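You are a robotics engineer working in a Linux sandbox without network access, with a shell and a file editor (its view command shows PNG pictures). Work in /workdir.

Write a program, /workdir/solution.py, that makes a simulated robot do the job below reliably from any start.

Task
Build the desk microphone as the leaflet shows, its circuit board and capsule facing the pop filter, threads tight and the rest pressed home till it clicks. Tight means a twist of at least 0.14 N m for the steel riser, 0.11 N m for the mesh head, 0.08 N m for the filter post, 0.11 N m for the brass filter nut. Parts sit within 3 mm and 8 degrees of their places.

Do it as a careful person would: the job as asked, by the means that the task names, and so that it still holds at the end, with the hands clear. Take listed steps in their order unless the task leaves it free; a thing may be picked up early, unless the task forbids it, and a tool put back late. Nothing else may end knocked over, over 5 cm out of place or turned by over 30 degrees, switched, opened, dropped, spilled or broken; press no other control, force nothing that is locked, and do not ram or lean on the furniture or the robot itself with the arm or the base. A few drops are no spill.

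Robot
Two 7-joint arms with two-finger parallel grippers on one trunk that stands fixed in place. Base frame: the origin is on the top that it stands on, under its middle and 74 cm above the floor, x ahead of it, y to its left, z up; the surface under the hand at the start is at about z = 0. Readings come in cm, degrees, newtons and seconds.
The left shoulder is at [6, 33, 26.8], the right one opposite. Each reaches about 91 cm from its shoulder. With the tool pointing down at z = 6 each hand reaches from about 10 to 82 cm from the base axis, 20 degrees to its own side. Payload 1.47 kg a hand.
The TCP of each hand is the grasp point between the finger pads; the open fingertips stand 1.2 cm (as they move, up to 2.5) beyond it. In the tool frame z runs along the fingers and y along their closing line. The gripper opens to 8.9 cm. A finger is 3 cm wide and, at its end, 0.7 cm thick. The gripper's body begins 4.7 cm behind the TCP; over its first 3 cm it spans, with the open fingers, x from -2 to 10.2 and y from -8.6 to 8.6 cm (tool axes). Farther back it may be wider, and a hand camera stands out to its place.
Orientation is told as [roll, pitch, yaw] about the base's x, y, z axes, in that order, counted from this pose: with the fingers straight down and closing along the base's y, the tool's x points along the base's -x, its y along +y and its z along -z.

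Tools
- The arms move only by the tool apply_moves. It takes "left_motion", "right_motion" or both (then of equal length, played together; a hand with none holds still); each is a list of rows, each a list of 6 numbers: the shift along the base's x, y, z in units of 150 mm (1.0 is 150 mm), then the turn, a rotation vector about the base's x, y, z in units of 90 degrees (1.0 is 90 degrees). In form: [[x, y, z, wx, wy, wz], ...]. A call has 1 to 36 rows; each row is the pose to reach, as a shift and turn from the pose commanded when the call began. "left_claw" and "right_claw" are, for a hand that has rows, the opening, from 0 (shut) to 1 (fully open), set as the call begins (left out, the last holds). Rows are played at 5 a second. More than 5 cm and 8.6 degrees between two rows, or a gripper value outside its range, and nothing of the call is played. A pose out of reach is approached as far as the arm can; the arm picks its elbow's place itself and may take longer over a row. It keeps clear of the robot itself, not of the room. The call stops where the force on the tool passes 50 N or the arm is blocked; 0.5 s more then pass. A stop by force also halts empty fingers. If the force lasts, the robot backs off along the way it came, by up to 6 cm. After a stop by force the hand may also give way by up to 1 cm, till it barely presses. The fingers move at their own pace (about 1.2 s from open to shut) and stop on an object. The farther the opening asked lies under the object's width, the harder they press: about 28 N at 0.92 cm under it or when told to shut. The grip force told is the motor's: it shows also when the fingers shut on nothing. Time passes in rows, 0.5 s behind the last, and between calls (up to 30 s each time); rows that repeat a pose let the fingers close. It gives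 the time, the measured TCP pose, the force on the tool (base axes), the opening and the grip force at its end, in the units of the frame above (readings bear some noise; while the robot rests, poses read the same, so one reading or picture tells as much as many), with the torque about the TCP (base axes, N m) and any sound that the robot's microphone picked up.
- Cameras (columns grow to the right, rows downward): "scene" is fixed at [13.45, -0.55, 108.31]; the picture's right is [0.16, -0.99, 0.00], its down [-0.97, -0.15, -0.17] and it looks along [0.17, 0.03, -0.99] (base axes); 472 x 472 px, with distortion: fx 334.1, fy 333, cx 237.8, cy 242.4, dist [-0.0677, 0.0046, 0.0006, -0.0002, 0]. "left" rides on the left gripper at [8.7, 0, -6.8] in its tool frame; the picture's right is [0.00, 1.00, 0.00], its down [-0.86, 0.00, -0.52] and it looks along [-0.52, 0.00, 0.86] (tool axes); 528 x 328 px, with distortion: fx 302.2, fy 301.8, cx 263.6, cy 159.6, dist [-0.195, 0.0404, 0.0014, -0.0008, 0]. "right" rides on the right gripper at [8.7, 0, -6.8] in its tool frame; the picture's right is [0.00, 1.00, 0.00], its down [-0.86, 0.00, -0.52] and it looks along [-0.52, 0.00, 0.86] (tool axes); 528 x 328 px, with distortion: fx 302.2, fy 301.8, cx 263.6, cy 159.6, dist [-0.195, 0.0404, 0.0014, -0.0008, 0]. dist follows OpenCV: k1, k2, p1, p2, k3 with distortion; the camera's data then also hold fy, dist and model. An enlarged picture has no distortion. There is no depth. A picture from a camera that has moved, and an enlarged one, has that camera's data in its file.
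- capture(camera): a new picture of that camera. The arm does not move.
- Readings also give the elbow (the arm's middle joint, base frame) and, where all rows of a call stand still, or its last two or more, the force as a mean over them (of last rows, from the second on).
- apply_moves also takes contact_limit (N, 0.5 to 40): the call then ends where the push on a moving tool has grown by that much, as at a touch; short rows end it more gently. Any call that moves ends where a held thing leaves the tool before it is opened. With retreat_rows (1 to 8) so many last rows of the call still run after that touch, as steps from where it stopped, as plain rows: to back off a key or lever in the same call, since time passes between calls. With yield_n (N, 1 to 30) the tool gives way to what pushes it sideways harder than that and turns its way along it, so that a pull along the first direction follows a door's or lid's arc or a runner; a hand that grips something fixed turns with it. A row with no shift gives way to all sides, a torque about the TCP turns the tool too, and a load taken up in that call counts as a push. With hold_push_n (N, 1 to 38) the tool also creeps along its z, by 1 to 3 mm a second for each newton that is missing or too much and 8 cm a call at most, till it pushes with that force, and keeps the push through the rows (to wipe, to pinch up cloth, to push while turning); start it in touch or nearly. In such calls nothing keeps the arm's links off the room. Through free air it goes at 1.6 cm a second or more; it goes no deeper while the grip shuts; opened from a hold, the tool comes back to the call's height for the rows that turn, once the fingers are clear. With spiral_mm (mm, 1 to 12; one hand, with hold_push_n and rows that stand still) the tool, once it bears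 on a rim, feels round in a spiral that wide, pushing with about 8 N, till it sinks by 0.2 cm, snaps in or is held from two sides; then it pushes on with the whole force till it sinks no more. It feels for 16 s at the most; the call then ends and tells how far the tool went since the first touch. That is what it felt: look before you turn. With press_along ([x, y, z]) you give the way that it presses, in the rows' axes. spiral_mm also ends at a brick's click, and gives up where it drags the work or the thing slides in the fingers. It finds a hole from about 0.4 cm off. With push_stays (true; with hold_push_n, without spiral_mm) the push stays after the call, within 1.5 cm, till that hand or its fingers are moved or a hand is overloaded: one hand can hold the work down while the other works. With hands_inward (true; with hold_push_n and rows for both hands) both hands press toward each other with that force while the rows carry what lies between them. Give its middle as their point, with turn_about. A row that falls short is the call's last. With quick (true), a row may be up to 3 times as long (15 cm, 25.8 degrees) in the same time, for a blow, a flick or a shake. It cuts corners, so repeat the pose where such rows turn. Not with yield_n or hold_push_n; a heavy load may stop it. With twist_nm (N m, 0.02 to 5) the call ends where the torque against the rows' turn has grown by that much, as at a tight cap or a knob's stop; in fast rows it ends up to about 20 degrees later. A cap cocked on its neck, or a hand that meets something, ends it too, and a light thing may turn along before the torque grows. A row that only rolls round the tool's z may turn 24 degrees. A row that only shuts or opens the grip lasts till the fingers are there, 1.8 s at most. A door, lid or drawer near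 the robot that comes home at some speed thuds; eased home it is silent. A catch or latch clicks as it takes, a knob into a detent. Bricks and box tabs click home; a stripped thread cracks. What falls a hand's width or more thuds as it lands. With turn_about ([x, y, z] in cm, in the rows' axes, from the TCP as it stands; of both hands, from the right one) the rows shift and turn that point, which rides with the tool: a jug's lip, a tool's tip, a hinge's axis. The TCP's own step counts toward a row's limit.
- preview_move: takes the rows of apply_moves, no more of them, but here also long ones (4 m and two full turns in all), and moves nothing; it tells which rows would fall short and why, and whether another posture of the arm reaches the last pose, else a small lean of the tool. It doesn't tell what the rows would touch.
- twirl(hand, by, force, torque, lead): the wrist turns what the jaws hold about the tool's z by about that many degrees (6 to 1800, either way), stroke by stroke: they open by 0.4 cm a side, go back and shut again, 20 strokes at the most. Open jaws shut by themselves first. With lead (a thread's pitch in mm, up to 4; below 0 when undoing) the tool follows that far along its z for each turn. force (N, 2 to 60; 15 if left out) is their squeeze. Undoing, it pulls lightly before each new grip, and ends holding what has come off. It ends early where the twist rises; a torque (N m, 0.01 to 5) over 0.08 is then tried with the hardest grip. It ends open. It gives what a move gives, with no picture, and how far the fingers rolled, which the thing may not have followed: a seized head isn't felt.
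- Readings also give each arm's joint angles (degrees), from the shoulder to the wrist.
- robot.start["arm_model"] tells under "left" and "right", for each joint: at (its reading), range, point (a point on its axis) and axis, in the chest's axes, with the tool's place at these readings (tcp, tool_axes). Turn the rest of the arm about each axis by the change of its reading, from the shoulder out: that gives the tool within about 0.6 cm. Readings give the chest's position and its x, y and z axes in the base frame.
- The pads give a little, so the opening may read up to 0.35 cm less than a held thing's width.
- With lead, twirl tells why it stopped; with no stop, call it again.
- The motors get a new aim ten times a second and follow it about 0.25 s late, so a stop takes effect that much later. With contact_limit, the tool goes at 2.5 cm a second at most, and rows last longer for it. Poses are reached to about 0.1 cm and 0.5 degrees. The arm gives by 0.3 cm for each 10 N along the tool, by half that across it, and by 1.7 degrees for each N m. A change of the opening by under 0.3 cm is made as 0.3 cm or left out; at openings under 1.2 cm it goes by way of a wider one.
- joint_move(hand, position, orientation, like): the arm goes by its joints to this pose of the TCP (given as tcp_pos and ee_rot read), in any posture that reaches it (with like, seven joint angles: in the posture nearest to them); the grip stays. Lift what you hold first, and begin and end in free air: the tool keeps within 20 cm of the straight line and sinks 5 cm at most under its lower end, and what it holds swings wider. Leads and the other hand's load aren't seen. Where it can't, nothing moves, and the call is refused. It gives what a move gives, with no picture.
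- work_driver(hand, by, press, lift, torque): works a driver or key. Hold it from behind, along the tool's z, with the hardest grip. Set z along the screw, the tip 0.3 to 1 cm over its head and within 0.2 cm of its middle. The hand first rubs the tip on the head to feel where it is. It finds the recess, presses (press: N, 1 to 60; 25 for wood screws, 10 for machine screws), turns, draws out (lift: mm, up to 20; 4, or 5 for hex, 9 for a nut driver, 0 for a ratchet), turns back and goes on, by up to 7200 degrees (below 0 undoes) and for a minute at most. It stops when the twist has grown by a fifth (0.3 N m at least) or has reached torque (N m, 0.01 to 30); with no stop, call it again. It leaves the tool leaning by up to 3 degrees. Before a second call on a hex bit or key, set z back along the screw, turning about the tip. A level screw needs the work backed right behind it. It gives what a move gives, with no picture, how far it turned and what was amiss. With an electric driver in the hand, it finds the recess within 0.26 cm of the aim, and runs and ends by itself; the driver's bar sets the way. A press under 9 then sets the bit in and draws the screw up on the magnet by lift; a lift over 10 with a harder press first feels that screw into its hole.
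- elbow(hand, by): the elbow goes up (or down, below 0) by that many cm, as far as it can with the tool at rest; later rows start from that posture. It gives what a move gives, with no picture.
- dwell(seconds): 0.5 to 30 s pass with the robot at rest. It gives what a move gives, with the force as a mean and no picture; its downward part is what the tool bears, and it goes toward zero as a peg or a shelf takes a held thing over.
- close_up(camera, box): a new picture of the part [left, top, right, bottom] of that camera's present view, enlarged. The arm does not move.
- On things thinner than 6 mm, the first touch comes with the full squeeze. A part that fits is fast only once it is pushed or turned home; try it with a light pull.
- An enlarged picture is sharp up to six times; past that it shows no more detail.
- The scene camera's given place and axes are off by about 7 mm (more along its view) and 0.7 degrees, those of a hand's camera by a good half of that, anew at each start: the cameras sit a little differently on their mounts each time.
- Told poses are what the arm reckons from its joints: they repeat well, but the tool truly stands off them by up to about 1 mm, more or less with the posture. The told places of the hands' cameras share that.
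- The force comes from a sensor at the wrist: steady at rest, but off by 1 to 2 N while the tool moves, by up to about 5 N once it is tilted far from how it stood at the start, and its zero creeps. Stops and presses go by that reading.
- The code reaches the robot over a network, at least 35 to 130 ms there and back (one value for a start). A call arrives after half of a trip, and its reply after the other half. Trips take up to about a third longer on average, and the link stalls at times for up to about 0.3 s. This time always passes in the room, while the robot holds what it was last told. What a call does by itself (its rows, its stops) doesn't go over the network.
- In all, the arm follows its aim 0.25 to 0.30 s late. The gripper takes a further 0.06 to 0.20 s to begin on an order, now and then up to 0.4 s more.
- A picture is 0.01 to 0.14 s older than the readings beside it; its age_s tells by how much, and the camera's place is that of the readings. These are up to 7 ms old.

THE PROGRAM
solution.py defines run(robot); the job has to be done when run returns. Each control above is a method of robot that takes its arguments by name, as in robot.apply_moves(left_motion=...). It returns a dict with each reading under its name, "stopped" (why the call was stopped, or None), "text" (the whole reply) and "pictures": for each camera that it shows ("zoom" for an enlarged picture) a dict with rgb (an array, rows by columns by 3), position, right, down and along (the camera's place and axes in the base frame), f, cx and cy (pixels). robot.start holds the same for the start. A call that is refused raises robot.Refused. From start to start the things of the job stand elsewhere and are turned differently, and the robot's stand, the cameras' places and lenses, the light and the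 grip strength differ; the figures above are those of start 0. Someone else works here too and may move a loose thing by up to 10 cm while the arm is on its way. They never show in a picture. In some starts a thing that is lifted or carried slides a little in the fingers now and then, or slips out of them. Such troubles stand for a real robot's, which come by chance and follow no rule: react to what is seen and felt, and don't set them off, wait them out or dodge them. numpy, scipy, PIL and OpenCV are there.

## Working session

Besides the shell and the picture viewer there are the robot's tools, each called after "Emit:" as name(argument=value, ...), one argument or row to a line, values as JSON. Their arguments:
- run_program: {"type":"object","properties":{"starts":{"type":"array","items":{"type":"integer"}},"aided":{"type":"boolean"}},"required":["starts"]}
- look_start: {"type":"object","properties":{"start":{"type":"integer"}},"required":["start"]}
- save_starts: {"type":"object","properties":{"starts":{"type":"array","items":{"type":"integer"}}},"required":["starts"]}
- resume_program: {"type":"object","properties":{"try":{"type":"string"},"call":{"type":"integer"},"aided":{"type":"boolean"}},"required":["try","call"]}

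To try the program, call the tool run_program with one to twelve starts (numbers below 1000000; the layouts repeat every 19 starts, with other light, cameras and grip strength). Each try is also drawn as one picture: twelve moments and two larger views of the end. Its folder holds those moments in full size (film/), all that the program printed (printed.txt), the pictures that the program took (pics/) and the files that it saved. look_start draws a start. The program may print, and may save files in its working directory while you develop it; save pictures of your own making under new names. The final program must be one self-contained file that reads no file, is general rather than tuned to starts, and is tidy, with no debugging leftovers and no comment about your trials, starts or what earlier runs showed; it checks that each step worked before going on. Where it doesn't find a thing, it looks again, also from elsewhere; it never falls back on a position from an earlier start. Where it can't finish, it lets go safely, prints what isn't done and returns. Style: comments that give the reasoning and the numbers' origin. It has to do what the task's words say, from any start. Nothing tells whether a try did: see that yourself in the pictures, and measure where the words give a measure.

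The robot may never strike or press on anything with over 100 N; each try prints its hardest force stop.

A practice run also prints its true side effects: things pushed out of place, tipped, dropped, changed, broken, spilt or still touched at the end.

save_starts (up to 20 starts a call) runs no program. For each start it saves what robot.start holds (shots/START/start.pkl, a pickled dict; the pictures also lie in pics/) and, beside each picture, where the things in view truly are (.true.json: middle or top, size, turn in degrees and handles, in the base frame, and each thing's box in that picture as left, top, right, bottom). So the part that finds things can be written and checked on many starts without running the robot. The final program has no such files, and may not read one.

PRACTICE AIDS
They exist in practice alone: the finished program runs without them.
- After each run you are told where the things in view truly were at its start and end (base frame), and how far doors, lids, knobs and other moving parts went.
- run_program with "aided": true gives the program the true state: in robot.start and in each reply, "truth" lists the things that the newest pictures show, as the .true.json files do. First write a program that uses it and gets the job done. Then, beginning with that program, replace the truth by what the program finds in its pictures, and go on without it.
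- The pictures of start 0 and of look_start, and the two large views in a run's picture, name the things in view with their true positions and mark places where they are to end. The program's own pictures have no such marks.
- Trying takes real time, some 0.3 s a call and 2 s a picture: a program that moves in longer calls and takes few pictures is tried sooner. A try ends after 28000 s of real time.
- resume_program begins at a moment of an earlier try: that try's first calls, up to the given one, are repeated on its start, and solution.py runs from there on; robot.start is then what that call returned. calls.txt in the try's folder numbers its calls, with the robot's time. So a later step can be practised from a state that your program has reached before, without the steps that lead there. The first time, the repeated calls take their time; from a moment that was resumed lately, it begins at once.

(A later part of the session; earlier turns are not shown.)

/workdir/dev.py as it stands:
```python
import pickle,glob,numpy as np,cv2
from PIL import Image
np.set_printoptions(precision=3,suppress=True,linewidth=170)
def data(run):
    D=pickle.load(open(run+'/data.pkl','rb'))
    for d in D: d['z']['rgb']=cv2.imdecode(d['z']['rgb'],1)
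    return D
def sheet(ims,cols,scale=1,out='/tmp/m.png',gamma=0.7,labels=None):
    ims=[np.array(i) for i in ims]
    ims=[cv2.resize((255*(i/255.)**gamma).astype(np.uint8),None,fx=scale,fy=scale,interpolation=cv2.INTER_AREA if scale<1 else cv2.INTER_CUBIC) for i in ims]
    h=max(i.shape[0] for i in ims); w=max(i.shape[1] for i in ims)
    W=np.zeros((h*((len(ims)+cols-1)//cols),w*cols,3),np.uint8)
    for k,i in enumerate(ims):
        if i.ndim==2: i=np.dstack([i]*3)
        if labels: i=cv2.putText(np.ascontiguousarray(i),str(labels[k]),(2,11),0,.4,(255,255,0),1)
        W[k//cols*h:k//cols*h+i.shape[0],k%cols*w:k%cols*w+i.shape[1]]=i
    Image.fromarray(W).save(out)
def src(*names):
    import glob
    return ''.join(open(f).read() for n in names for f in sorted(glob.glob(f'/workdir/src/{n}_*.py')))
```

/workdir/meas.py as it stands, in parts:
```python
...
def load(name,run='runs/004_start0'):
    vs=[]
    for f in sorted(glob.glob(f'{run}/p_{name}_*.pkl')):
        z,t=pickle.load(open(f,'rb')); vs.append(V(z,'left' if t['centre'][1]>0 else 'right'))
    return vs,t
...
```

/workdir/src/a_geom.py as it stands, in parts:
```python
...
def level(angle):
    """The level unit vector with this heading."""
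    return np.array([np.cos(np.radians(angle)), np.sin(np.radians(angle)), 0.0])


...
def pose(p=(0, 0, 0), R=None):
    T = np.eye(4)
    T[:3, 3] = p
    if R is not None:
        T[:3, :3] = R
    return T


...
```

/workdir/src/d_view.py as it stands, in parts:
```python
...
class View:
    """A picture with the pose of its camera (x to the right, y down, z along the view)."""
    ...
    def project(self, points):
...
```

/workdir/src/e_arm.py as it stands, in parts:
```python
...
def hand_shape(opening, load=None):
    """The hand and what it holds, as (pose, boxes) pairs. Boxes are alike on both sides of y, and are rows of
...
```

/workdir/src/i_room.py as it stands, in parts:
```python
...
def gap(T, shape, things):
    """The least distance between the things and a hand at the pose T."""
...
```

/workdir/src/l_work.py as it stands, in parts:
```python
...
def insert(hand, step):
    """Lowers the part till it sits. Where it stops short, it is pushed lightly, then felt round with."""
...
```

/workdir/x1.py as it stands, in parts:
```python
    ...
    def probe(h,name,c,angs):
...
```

Emit:
run_program(
  starts=[9],
  aided=true,
)

```text
start 9: the program ran to its end; ended at 227 s after 148 calls; force stops 0; side effects: none; picture: runs/030_start9/film.png
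truly, at the start (base frame, cm): cast microphone foot middle [17.3, -13.1, 1.4], turned -12.0 degrees; circuit board middle [32.5, 8.3, 2.0], turned -14.0 degrees; blue body sleeve middle [44.7, 40.3, 2.5], turned 61.0 degrees; red trim ring middle [21.7, -26.6, 0.3], turned -137.0 degrees; pop filter middle [24.4, -34.9, 3.9], turned -74.0 degrees; steel riser middle [45.6, -14.3, 1.1], turned 86.0 degrees; shock mount middle [18.6, 14.7, 1.3], turned 78.0 degrees; microphone frame middle [11.5, 0.6, 2.0], turned -86.0 degrees; copper capsule deck middle [11.4, -25.3, 1.4], turned 85.0 degrees; gold capsule middle [44.5, -32.2, 0.7], turned -129.0 degrees; mesh head middle [27.5, -46.9, 2.1], turned -44.0 degrees; filter post middle [41.9, -24.8, 7.2], turned -74.0 degrees; brass filter nut middle [30.5, -18.2, 0.7], turned -62.0 degrees; leaflet middle [63.2, 10.6, 13.3], turned -90.0 degrees; solder station heat knob middle [58.0, -54.1, 2.8], turned to 0.0 degrees (shut 0.0, open 270.0); solder station middle [65.2, -60.2, 6.8], turned -100.0 degrees
truly, at the end (base frame, cm): cast microphone foot middle [17.3, -13.1, 1.4], turned -12.0 degrees; circuit board middle [32.5, 8.3, 2.0], turned -14.0 degrees; blue body sleeve middle [44.7, 40.3, 2.5], turned 61.0 degrees; red trim ring middle [21.7, -26.6, 0.3], turned -137.0 degrees; pop filter middle [24.4, -34.9, 3.9], turned -74.0 degrees; steel riser middle [45.6, -14.3, 1.1], turned 86.0 degrees; shock mount middle [18.6, 14.7, 1.3], turned 78.0 degrees; microphone frame middle [11.5, 0.6, 2.0], turned -86.0 degrees; copper capsule deck middle [11.4, -25.3, 1.4], turned 85.0 degrees; gold capsule middle [44.5, -32.2, 0.7], turned -129.0 degrees; mesh head middle [27.5, -46.9, 2.1], turned -44.0 degrees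; filter post middle [41.9, -24.8, 7.2], turned -74.0 degrees; brass filter nut middle [30.5, -18.2, 0.7], turned -62.0 degrees
truly, parts that move: solder station heat knob turns from 0 (shut) to 270 (open) degrees: 0 at the start, 0 to 0 on the way, 0 at the end
```

```bash
cd /workdir && cut -c1-80 runs/030_start9/log.txt | sed 's/the arm would meet/MEET/'
```

```text
rest q [-120.1  -20.2   -3.8  105.5   -1.1   94.6    1.1]
column 20 180 -20 3 8.8 MEET the robot's body
column 20 180 -35 3 8.8 MEET the robot's body
column 20 0 20 3 14.0 MEET the robot's body
column 20 0 40 3 9.4 MEET the robot's body
column 20 0 55 3 9.4 MEET the robot's body
column 20 45 40 3 10.8 MEET the robot's body
column 20 -45 40 no posture
column 20 135 -30 no posture
column 20 225 -30 3 10.8 MEET the robot's body
column 20 90 30 3 14.7 MEET the robot's body
column 55 180 -20 3 8.1 MEET the robot's body
column 55 180 -35 3 8.8 MEET the robot's body
column 55 0 20 3 13.3 MEET the robot's body
column 55 0 40 3 9.4 MEET the robot's body
column 55 0 55 3 9.4 MEET the robot's body
column 55 45 40 3 10.1 MEET the robot's body
column 55 -45 40 3 10.8 MEET the robot's body
column 55 135 -30 3 10.8 MEET the robot's body
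column 55 225 -30 3 10.1 MEET the robot's body
column 55 90 30 3 13.3 MEET the robot's body
column 90 180 -20 no posture
column 90 180 -35 no posture
column 90 0 20 3 27.0 MEET the robot's body
column 90 0 40 3 27.0 MEET the robot's body
column 90 0 55 3 27.0 MEET the robot's body
column 90 45 40 3 27.0 MEET the robot's body
column 90 -45 40 3 27.0 MEET the robot's body
column 90 135 -30 3 27.0 MEET the robot's body
column 90 225 -30 a move of the left arm was refused (it found no way there; not
column 90 90 30 3 27.0 MEET the robot's body
mast -45 180 -20 3 27.0 MEET the other arm
mast -45 180 -35 no posture
mast -45 0 20 3 27.0 MEET the other arm
mast -45 0 40 no posture
mast -45 0 55 no posture
mast -45 45 40 3 8.1 MEET the robot's body
mast -45 -45 40 no posture
mast -45 135 -30 no posture
mast -45 225 -30 3 8.1 MEET the robot's body
mast -45 90 30 3 9.4 MEET the robot's body
mast 0 180 -20 3 6.2 MEET the robot's body
mast 0 180 -35 3 6.2 MEET the robot's body
mast 0 0 20 3 7.5 MEET the robot's body
mast 0 0 40 3 6.2 MEET the robot's body
mast 0 0 55 3 6.8 MEET the robot's body
mast 0 45 40 3 8.8 MEET the robot's body
mast 0 -45 40 no posture
mast 0 135 -30 3 8.1 MEET the robot's body
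mast 0 225 -30 3 8.1 MEET the robot's body
mast 0 90 30 3 9.4 MEET the robot's body
mast 45 180 -20 3 5.6 MEET the robot's body
mast 45 180 -35 3 6.2 MEET the robot's body
mast 45 0 20 3 7.5 MEET the robot's body
mast 45 0 40 3 6.2 MEET the robot's body
mast 45 0 55 3 6.8 MEET the robot's body
mast 45 45 40 3 27.0 MEET the robot's body
mast 45 -45 40 3 8.8 MEET the robot's body
mast 45 135 -30 3 8.1 MEET the robot's body
mast 45 225 -30 3 27.0 MEET the robot's body
mast 45 90 30 3 27.0 joint 2, 4 at its end (1 is at the shoulder)
rest q [-120.4  -20.    -3.6  105.2   -1.    94.8    1.2]
own -40 180 -20 3 8.8 MEET the robot's body
own -40 180 -35 3 8.8 MEET the robot's body
own -40 0 20 no posture
own -40 0 40 no posture
own -40 0 55 no posture
own -40 45 40 3 10.8 MEET the robot's body
own -40 -45 40 3 10.8 MEET the robot's body
own -40 135 -30 3 10.8 MEET the robot's body
own -40 225 -30 3 10.8 MEET the robot's body
own -40 90 30 3 14.7 MEET the robot's body
own 5 180 -20 3 9.4 MEET the robot's body
own 5 180 -35 3 8.8 MEET the robot's body
own 5 0 20 no posture
own 5 0 40 no posture
own 5 0 55 no posture
own 5 45 40 3 11.4 MEET the robot's body
own 5 -45 40 3 11.4 MEET the robot's body
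own 5 135 -30 3 11.4 MEET the robot's body
own 5 225 -30 3 11.4 MEET the robot's body
own 5 90 30 3 14.7 MEET the robot's body
own 50 180 -20 3 8.8 MEET the robot's body
own 50 180 -35 3 8.8 MEET the robot's body
own 50 0 20 no posture
own 50 0 40 no posture
own 50 0 55 no posture
own 50 45 40 3 10.1 MEET the robot's body
own 50 -45 40 3 10.8 MEET the robot's body
own 50 135 -30 3 10.8 MEET the robot's body
own 50 225 -30 3 10.1 MEET the robot's body
own 50 90 30 3 14.0 MEET the robot's body
```

```bash
cd /workdir && ls runs/030_start9/film | head -20; python3 -c "
from PIL import Image
import glob
print(Image.open('runs/030_start9/film.png').size, [Image.open(f).size for f in sorted(glob.glob('runs/030_start9/film/*'))[:2]])"
```

```text
00_0s.png
01_20s.png
02_36s.png
03_54s.png
04_67s.png
05_91s.png
06_104s.png
07_125s.png
08_140s.png
09_172s.png
10_197s.png
11_227s.png
(1280, 1000) [(640, 400), (640, 400)]
```

View /workdir/runs/030_start9/film.png

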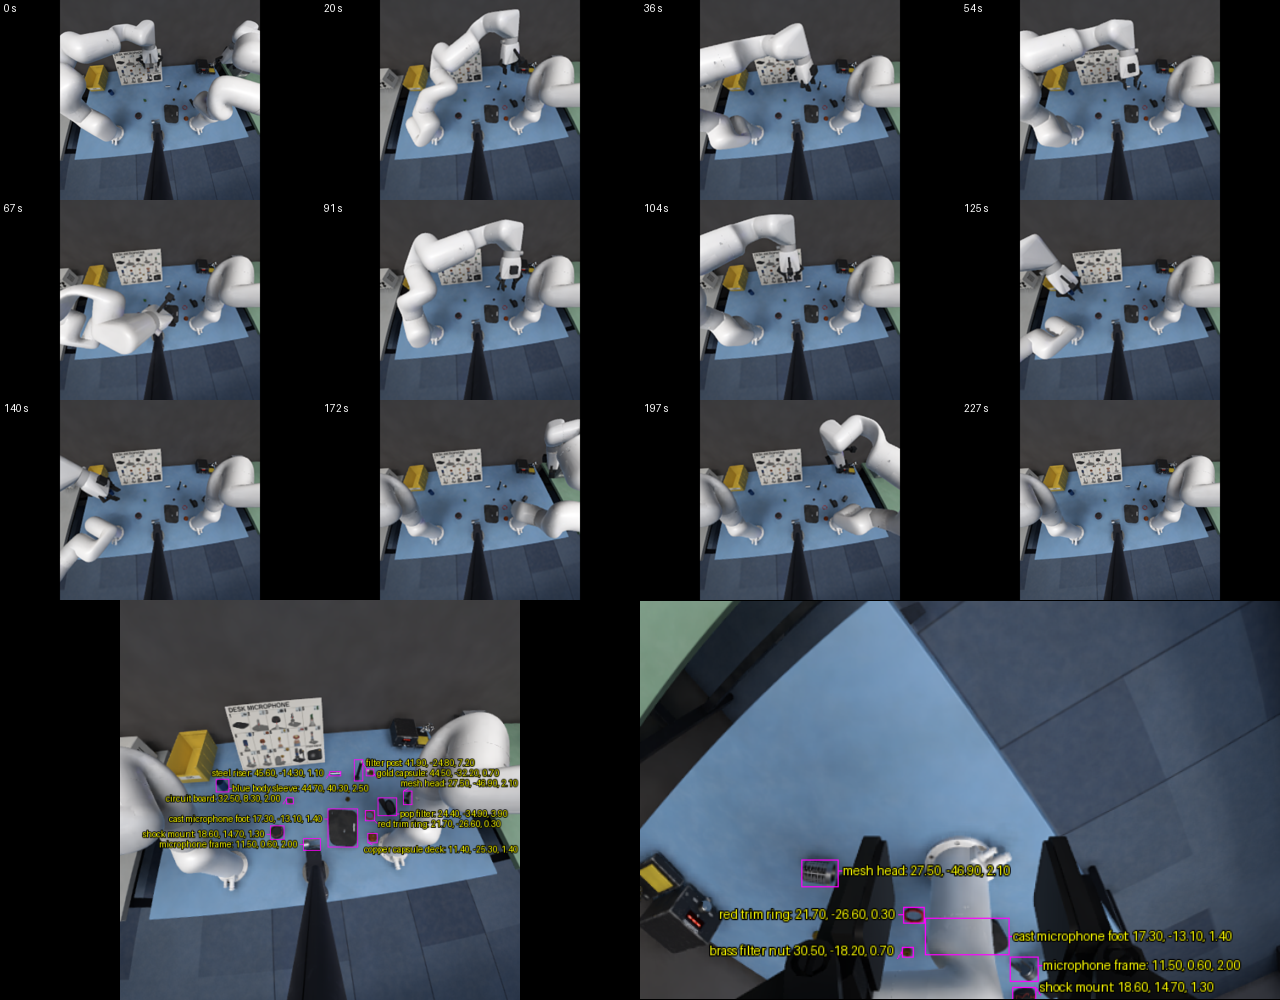

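```bash
cd /workdir && cat > /tmp/v.py <<'E'
import os; os.chdir('/workdir'); import sys; sys.path.insert(0,'.')
from dev import *
exec(src(*'abcdefghijkl'))
pics=pickle.load(open('runs/028_start9/pics.pkl','rb'))
ims=[]
for k,(l,t) in ((0,(0,0)),(2,(200,20))):
    p=pics[k][0]
    axes=np.array([p[k] for k in ('right','down','along')]).T
    v=View(p,pose(p['position'],axes)); im=cv2.resize(p['rgb'][t:t+150,l:l+140],None,fx=5,fy=5,interpolation=cv2.INTER_CUBIC)
    for z in (0,5,10,15,20):
        u=(v.project([0,0,z])-[l,t]+.5)*5; cv2.circle(im,tuple(u.astype(int).tolist()),3,(255,0,0),-1)
    for a in range(0,360,15):
        u=(v.project(level(a)*5)-[l,t]+.5)*5; cv2.circle(im,tuple(u.astype(int).tolist()),1,(0,255,0),-1)
    ims.append(im)
sheet(ims,2,1,gamma=.5)
E
timeout 100 python3 /tmp/v.py
```

```text
(no output)
```

View /tmp/m.png

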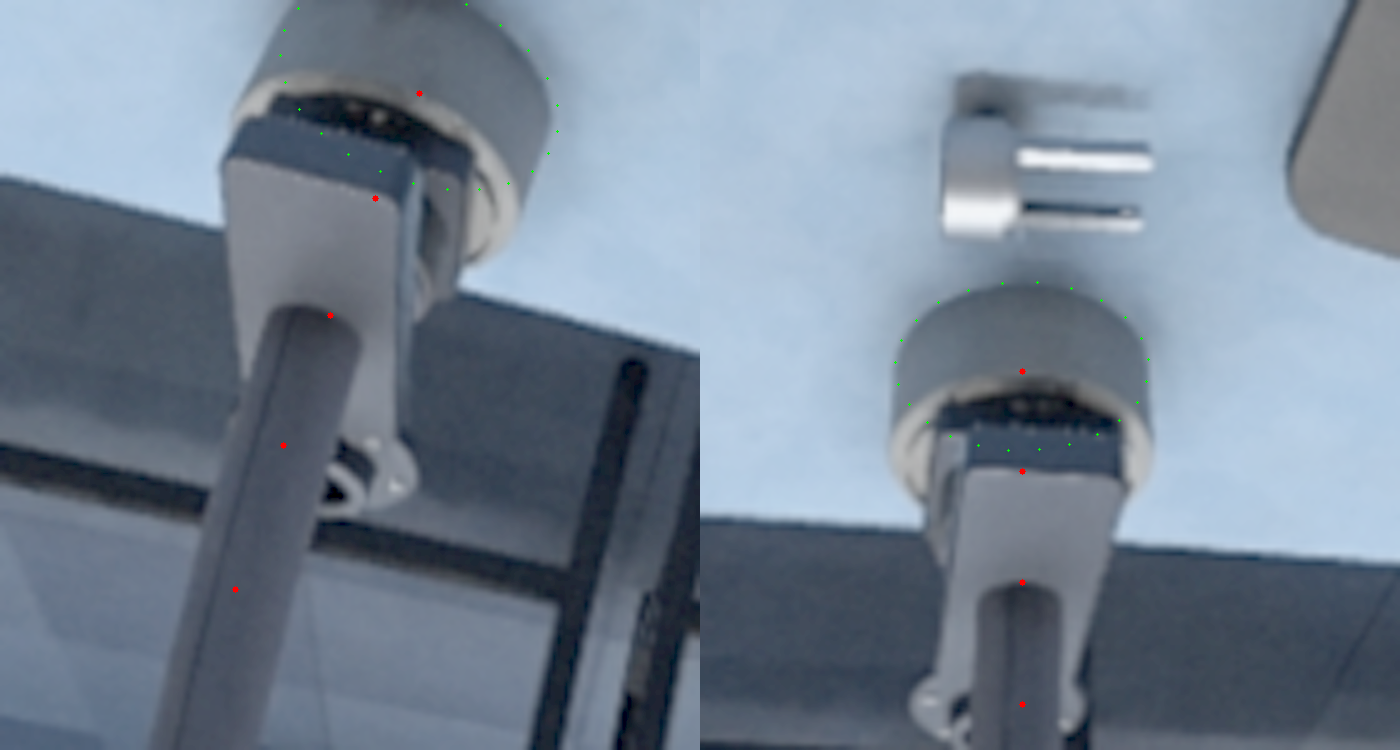

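```bash
cd /workdir && cat > /tmp/v.py <<'E'
import os; os.chdir('/workdir'); import sys; sys.path.insert(0,'.')
from dev import *
exec(src(*'abcd'))
ims=[]
for s in range(19):
    st=pickle.load(open(f'shots/{s}/start.pkl','rb')); p=st['pictures']['scene']
    axes=np.array([p[k] for k in ('right','down','along')]).T
    v=View(p,pose(p['position'],axes)); im=p['rgb'].copy()
    for y in (-80,80):
        for x in range(-30,60,5):
            u=v.project([x,y,0]); cv2.circle(im,tuple(u.astype(int).tolist()),2,(255,0,0),-1)
    ims.append(im[110:400])
sheet(ims,4,.85,labels=list(range(19)))
E
timeout 100 python3 /tmp/v.py
```

```text
(no output)
```

View /tmp/m.png

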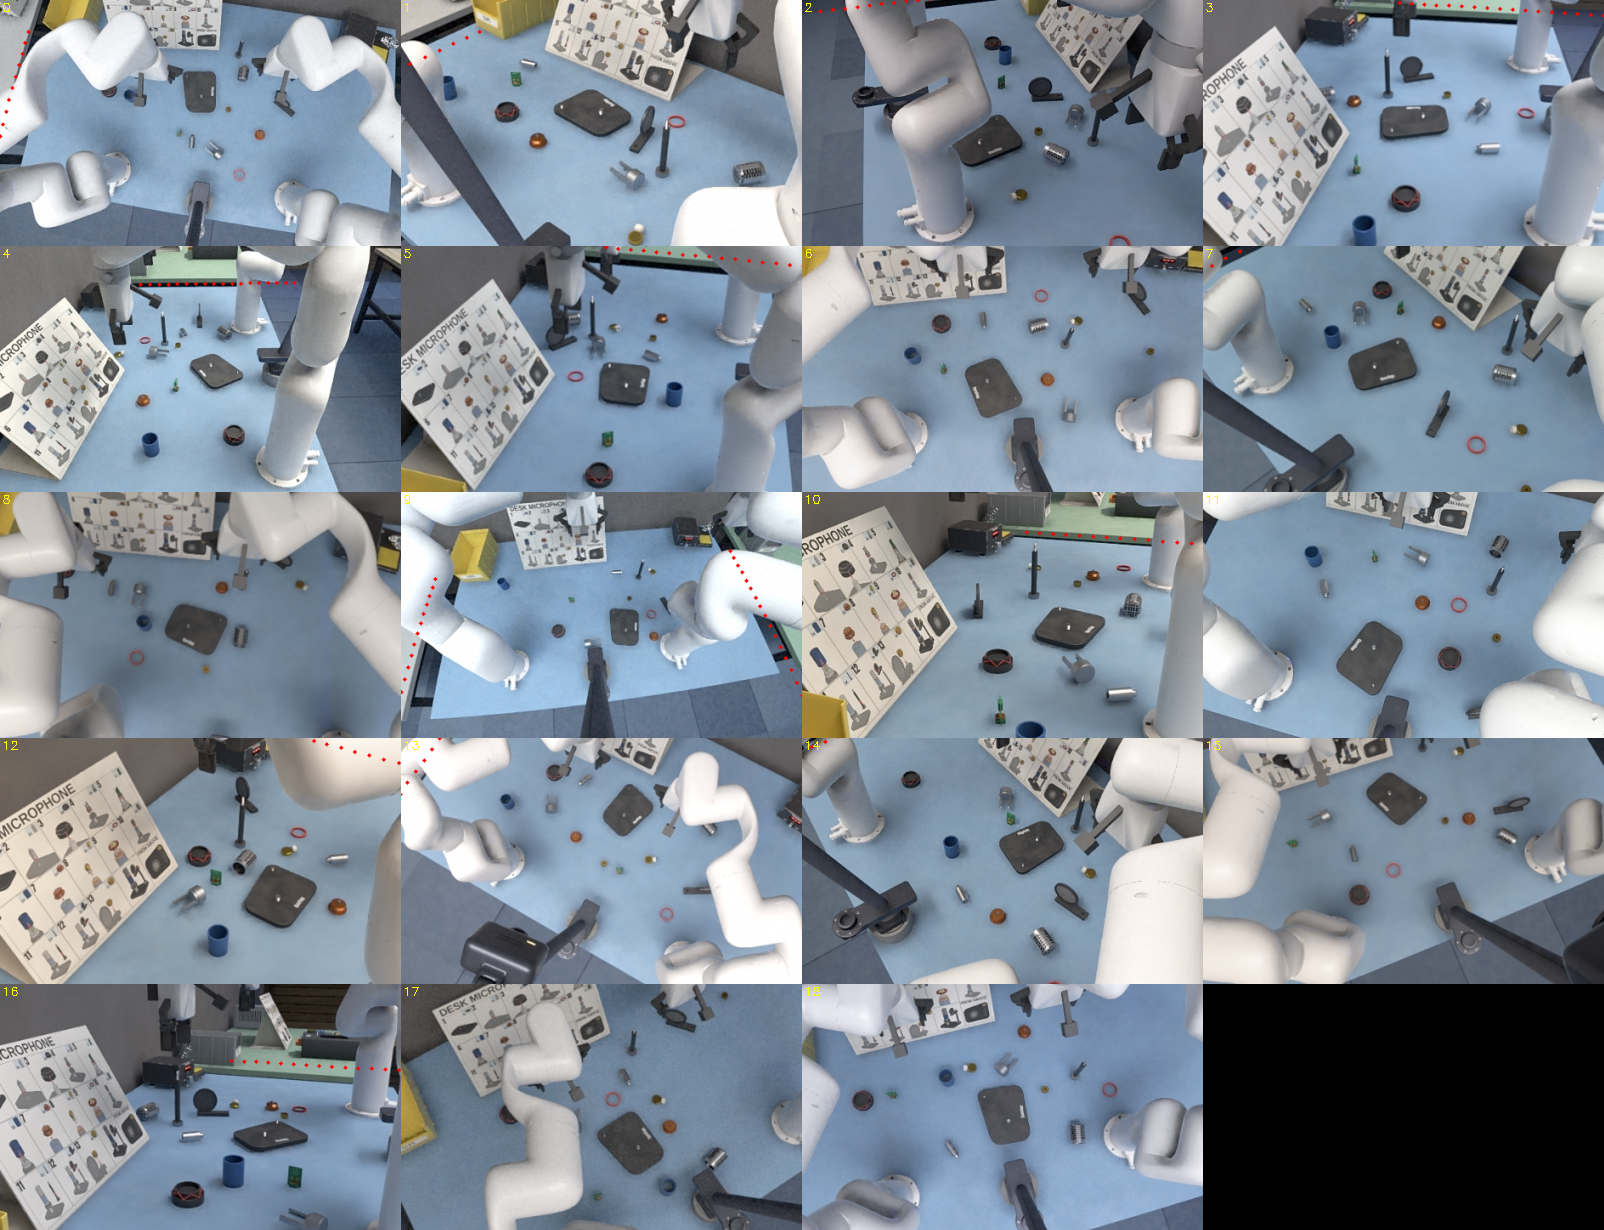

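```bash
cd /workdir && cat > /tmp/v.py <<'E'
import os; os.chdir('/workdir'); import sys; sys.path.insert(0,'.')
from dev import *
exec(src(*'abcdefghi'))
ROOMY=20
P=[p for r in ('029','030') for p in pickle.load(open(f'runs/{r}_start9/probe.pkl','rb'))]
zs=np.arange(0,34,1.)
for name,c in (('col',[6,-33]),('mast',[0,0])):
  rows=[]
  for p in P:
    if (p['name']=='mast')!=(name=='mast') or not p['k'] or 'body' not in p['why']: continue
    T=p['goal'][p['k']-1]
    rows.append([gap(T,hand_shape(5),np.array([[*c,z,0]])) for z in zs])
  rows=np.array(rows); print(name,len(rows)); print(rows.min(0).round(1))
  r=rows.min(0); print('slack of each probe',np.sort((rows-r).min(1)).round(1))
E
timeout 100 python3 /tmp/v.py
```

```text
col 58
[7.1 6.8 6.7 6.7 6.7 6.2 5.6 5.2 4.9 4.9 5.  5.3 5.6 5.5 5.5 5.6 5.8 6.  6.3 6.6 6.8 7.1 7.3 7.5 7.8 7.8 7.8 7.8 7.7 7.7 7.8 7.9 8.  8.2]
slack of each probe [0.  0.  0.  0.  0.  0.  0.  0.  0.1 0.2 0.2 0.3 0.3 0.4 0.5 0.5 0.5 0.5 0.5 0.6 0.6 0.6 0.6 0.6 0.6 0.6 0.6 0.6 0.6 0.6 0.6 0.6 0.6 0.7 0.7 0.7 1.  1.  1.1 1.1 1.3 1.3
 1.3 1.3 1.3 1.5 1.6 1.6 1.6 4.  4.  4.  4.8 4.8 4.8 5.6 5.6 5.6]
mast 44
[ 4.9  4.7  4.7  4.4  3.8  3.2  2.6  1.9  1.3  1.1  1.4  1.3  0.7  0.1  0.   0.4 -0.4 -0.9 -1.2 -1.2 -0.9 -1.1 -1.7 -2.2 -2.3 -1.9 -1.4 -1.7 -2.  -1.9 -1.5 -0.8  0.
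  0.9]
slack of each probe [0.  0.  0.  0.  0.  0.  0.  0.  0.  0.  0.  0.  0.  0.  0.  0.  0.  0.  0.  0.1 0.1 0.1 0.2 0.2 0.2 0.2 0.2 0.2 0.2 0.2 0.2 0.2 0.5 0.5 0.5 0.6 0.6 0.6 0.7 0.7 0.7 0.7
 0.7 0.7]
```

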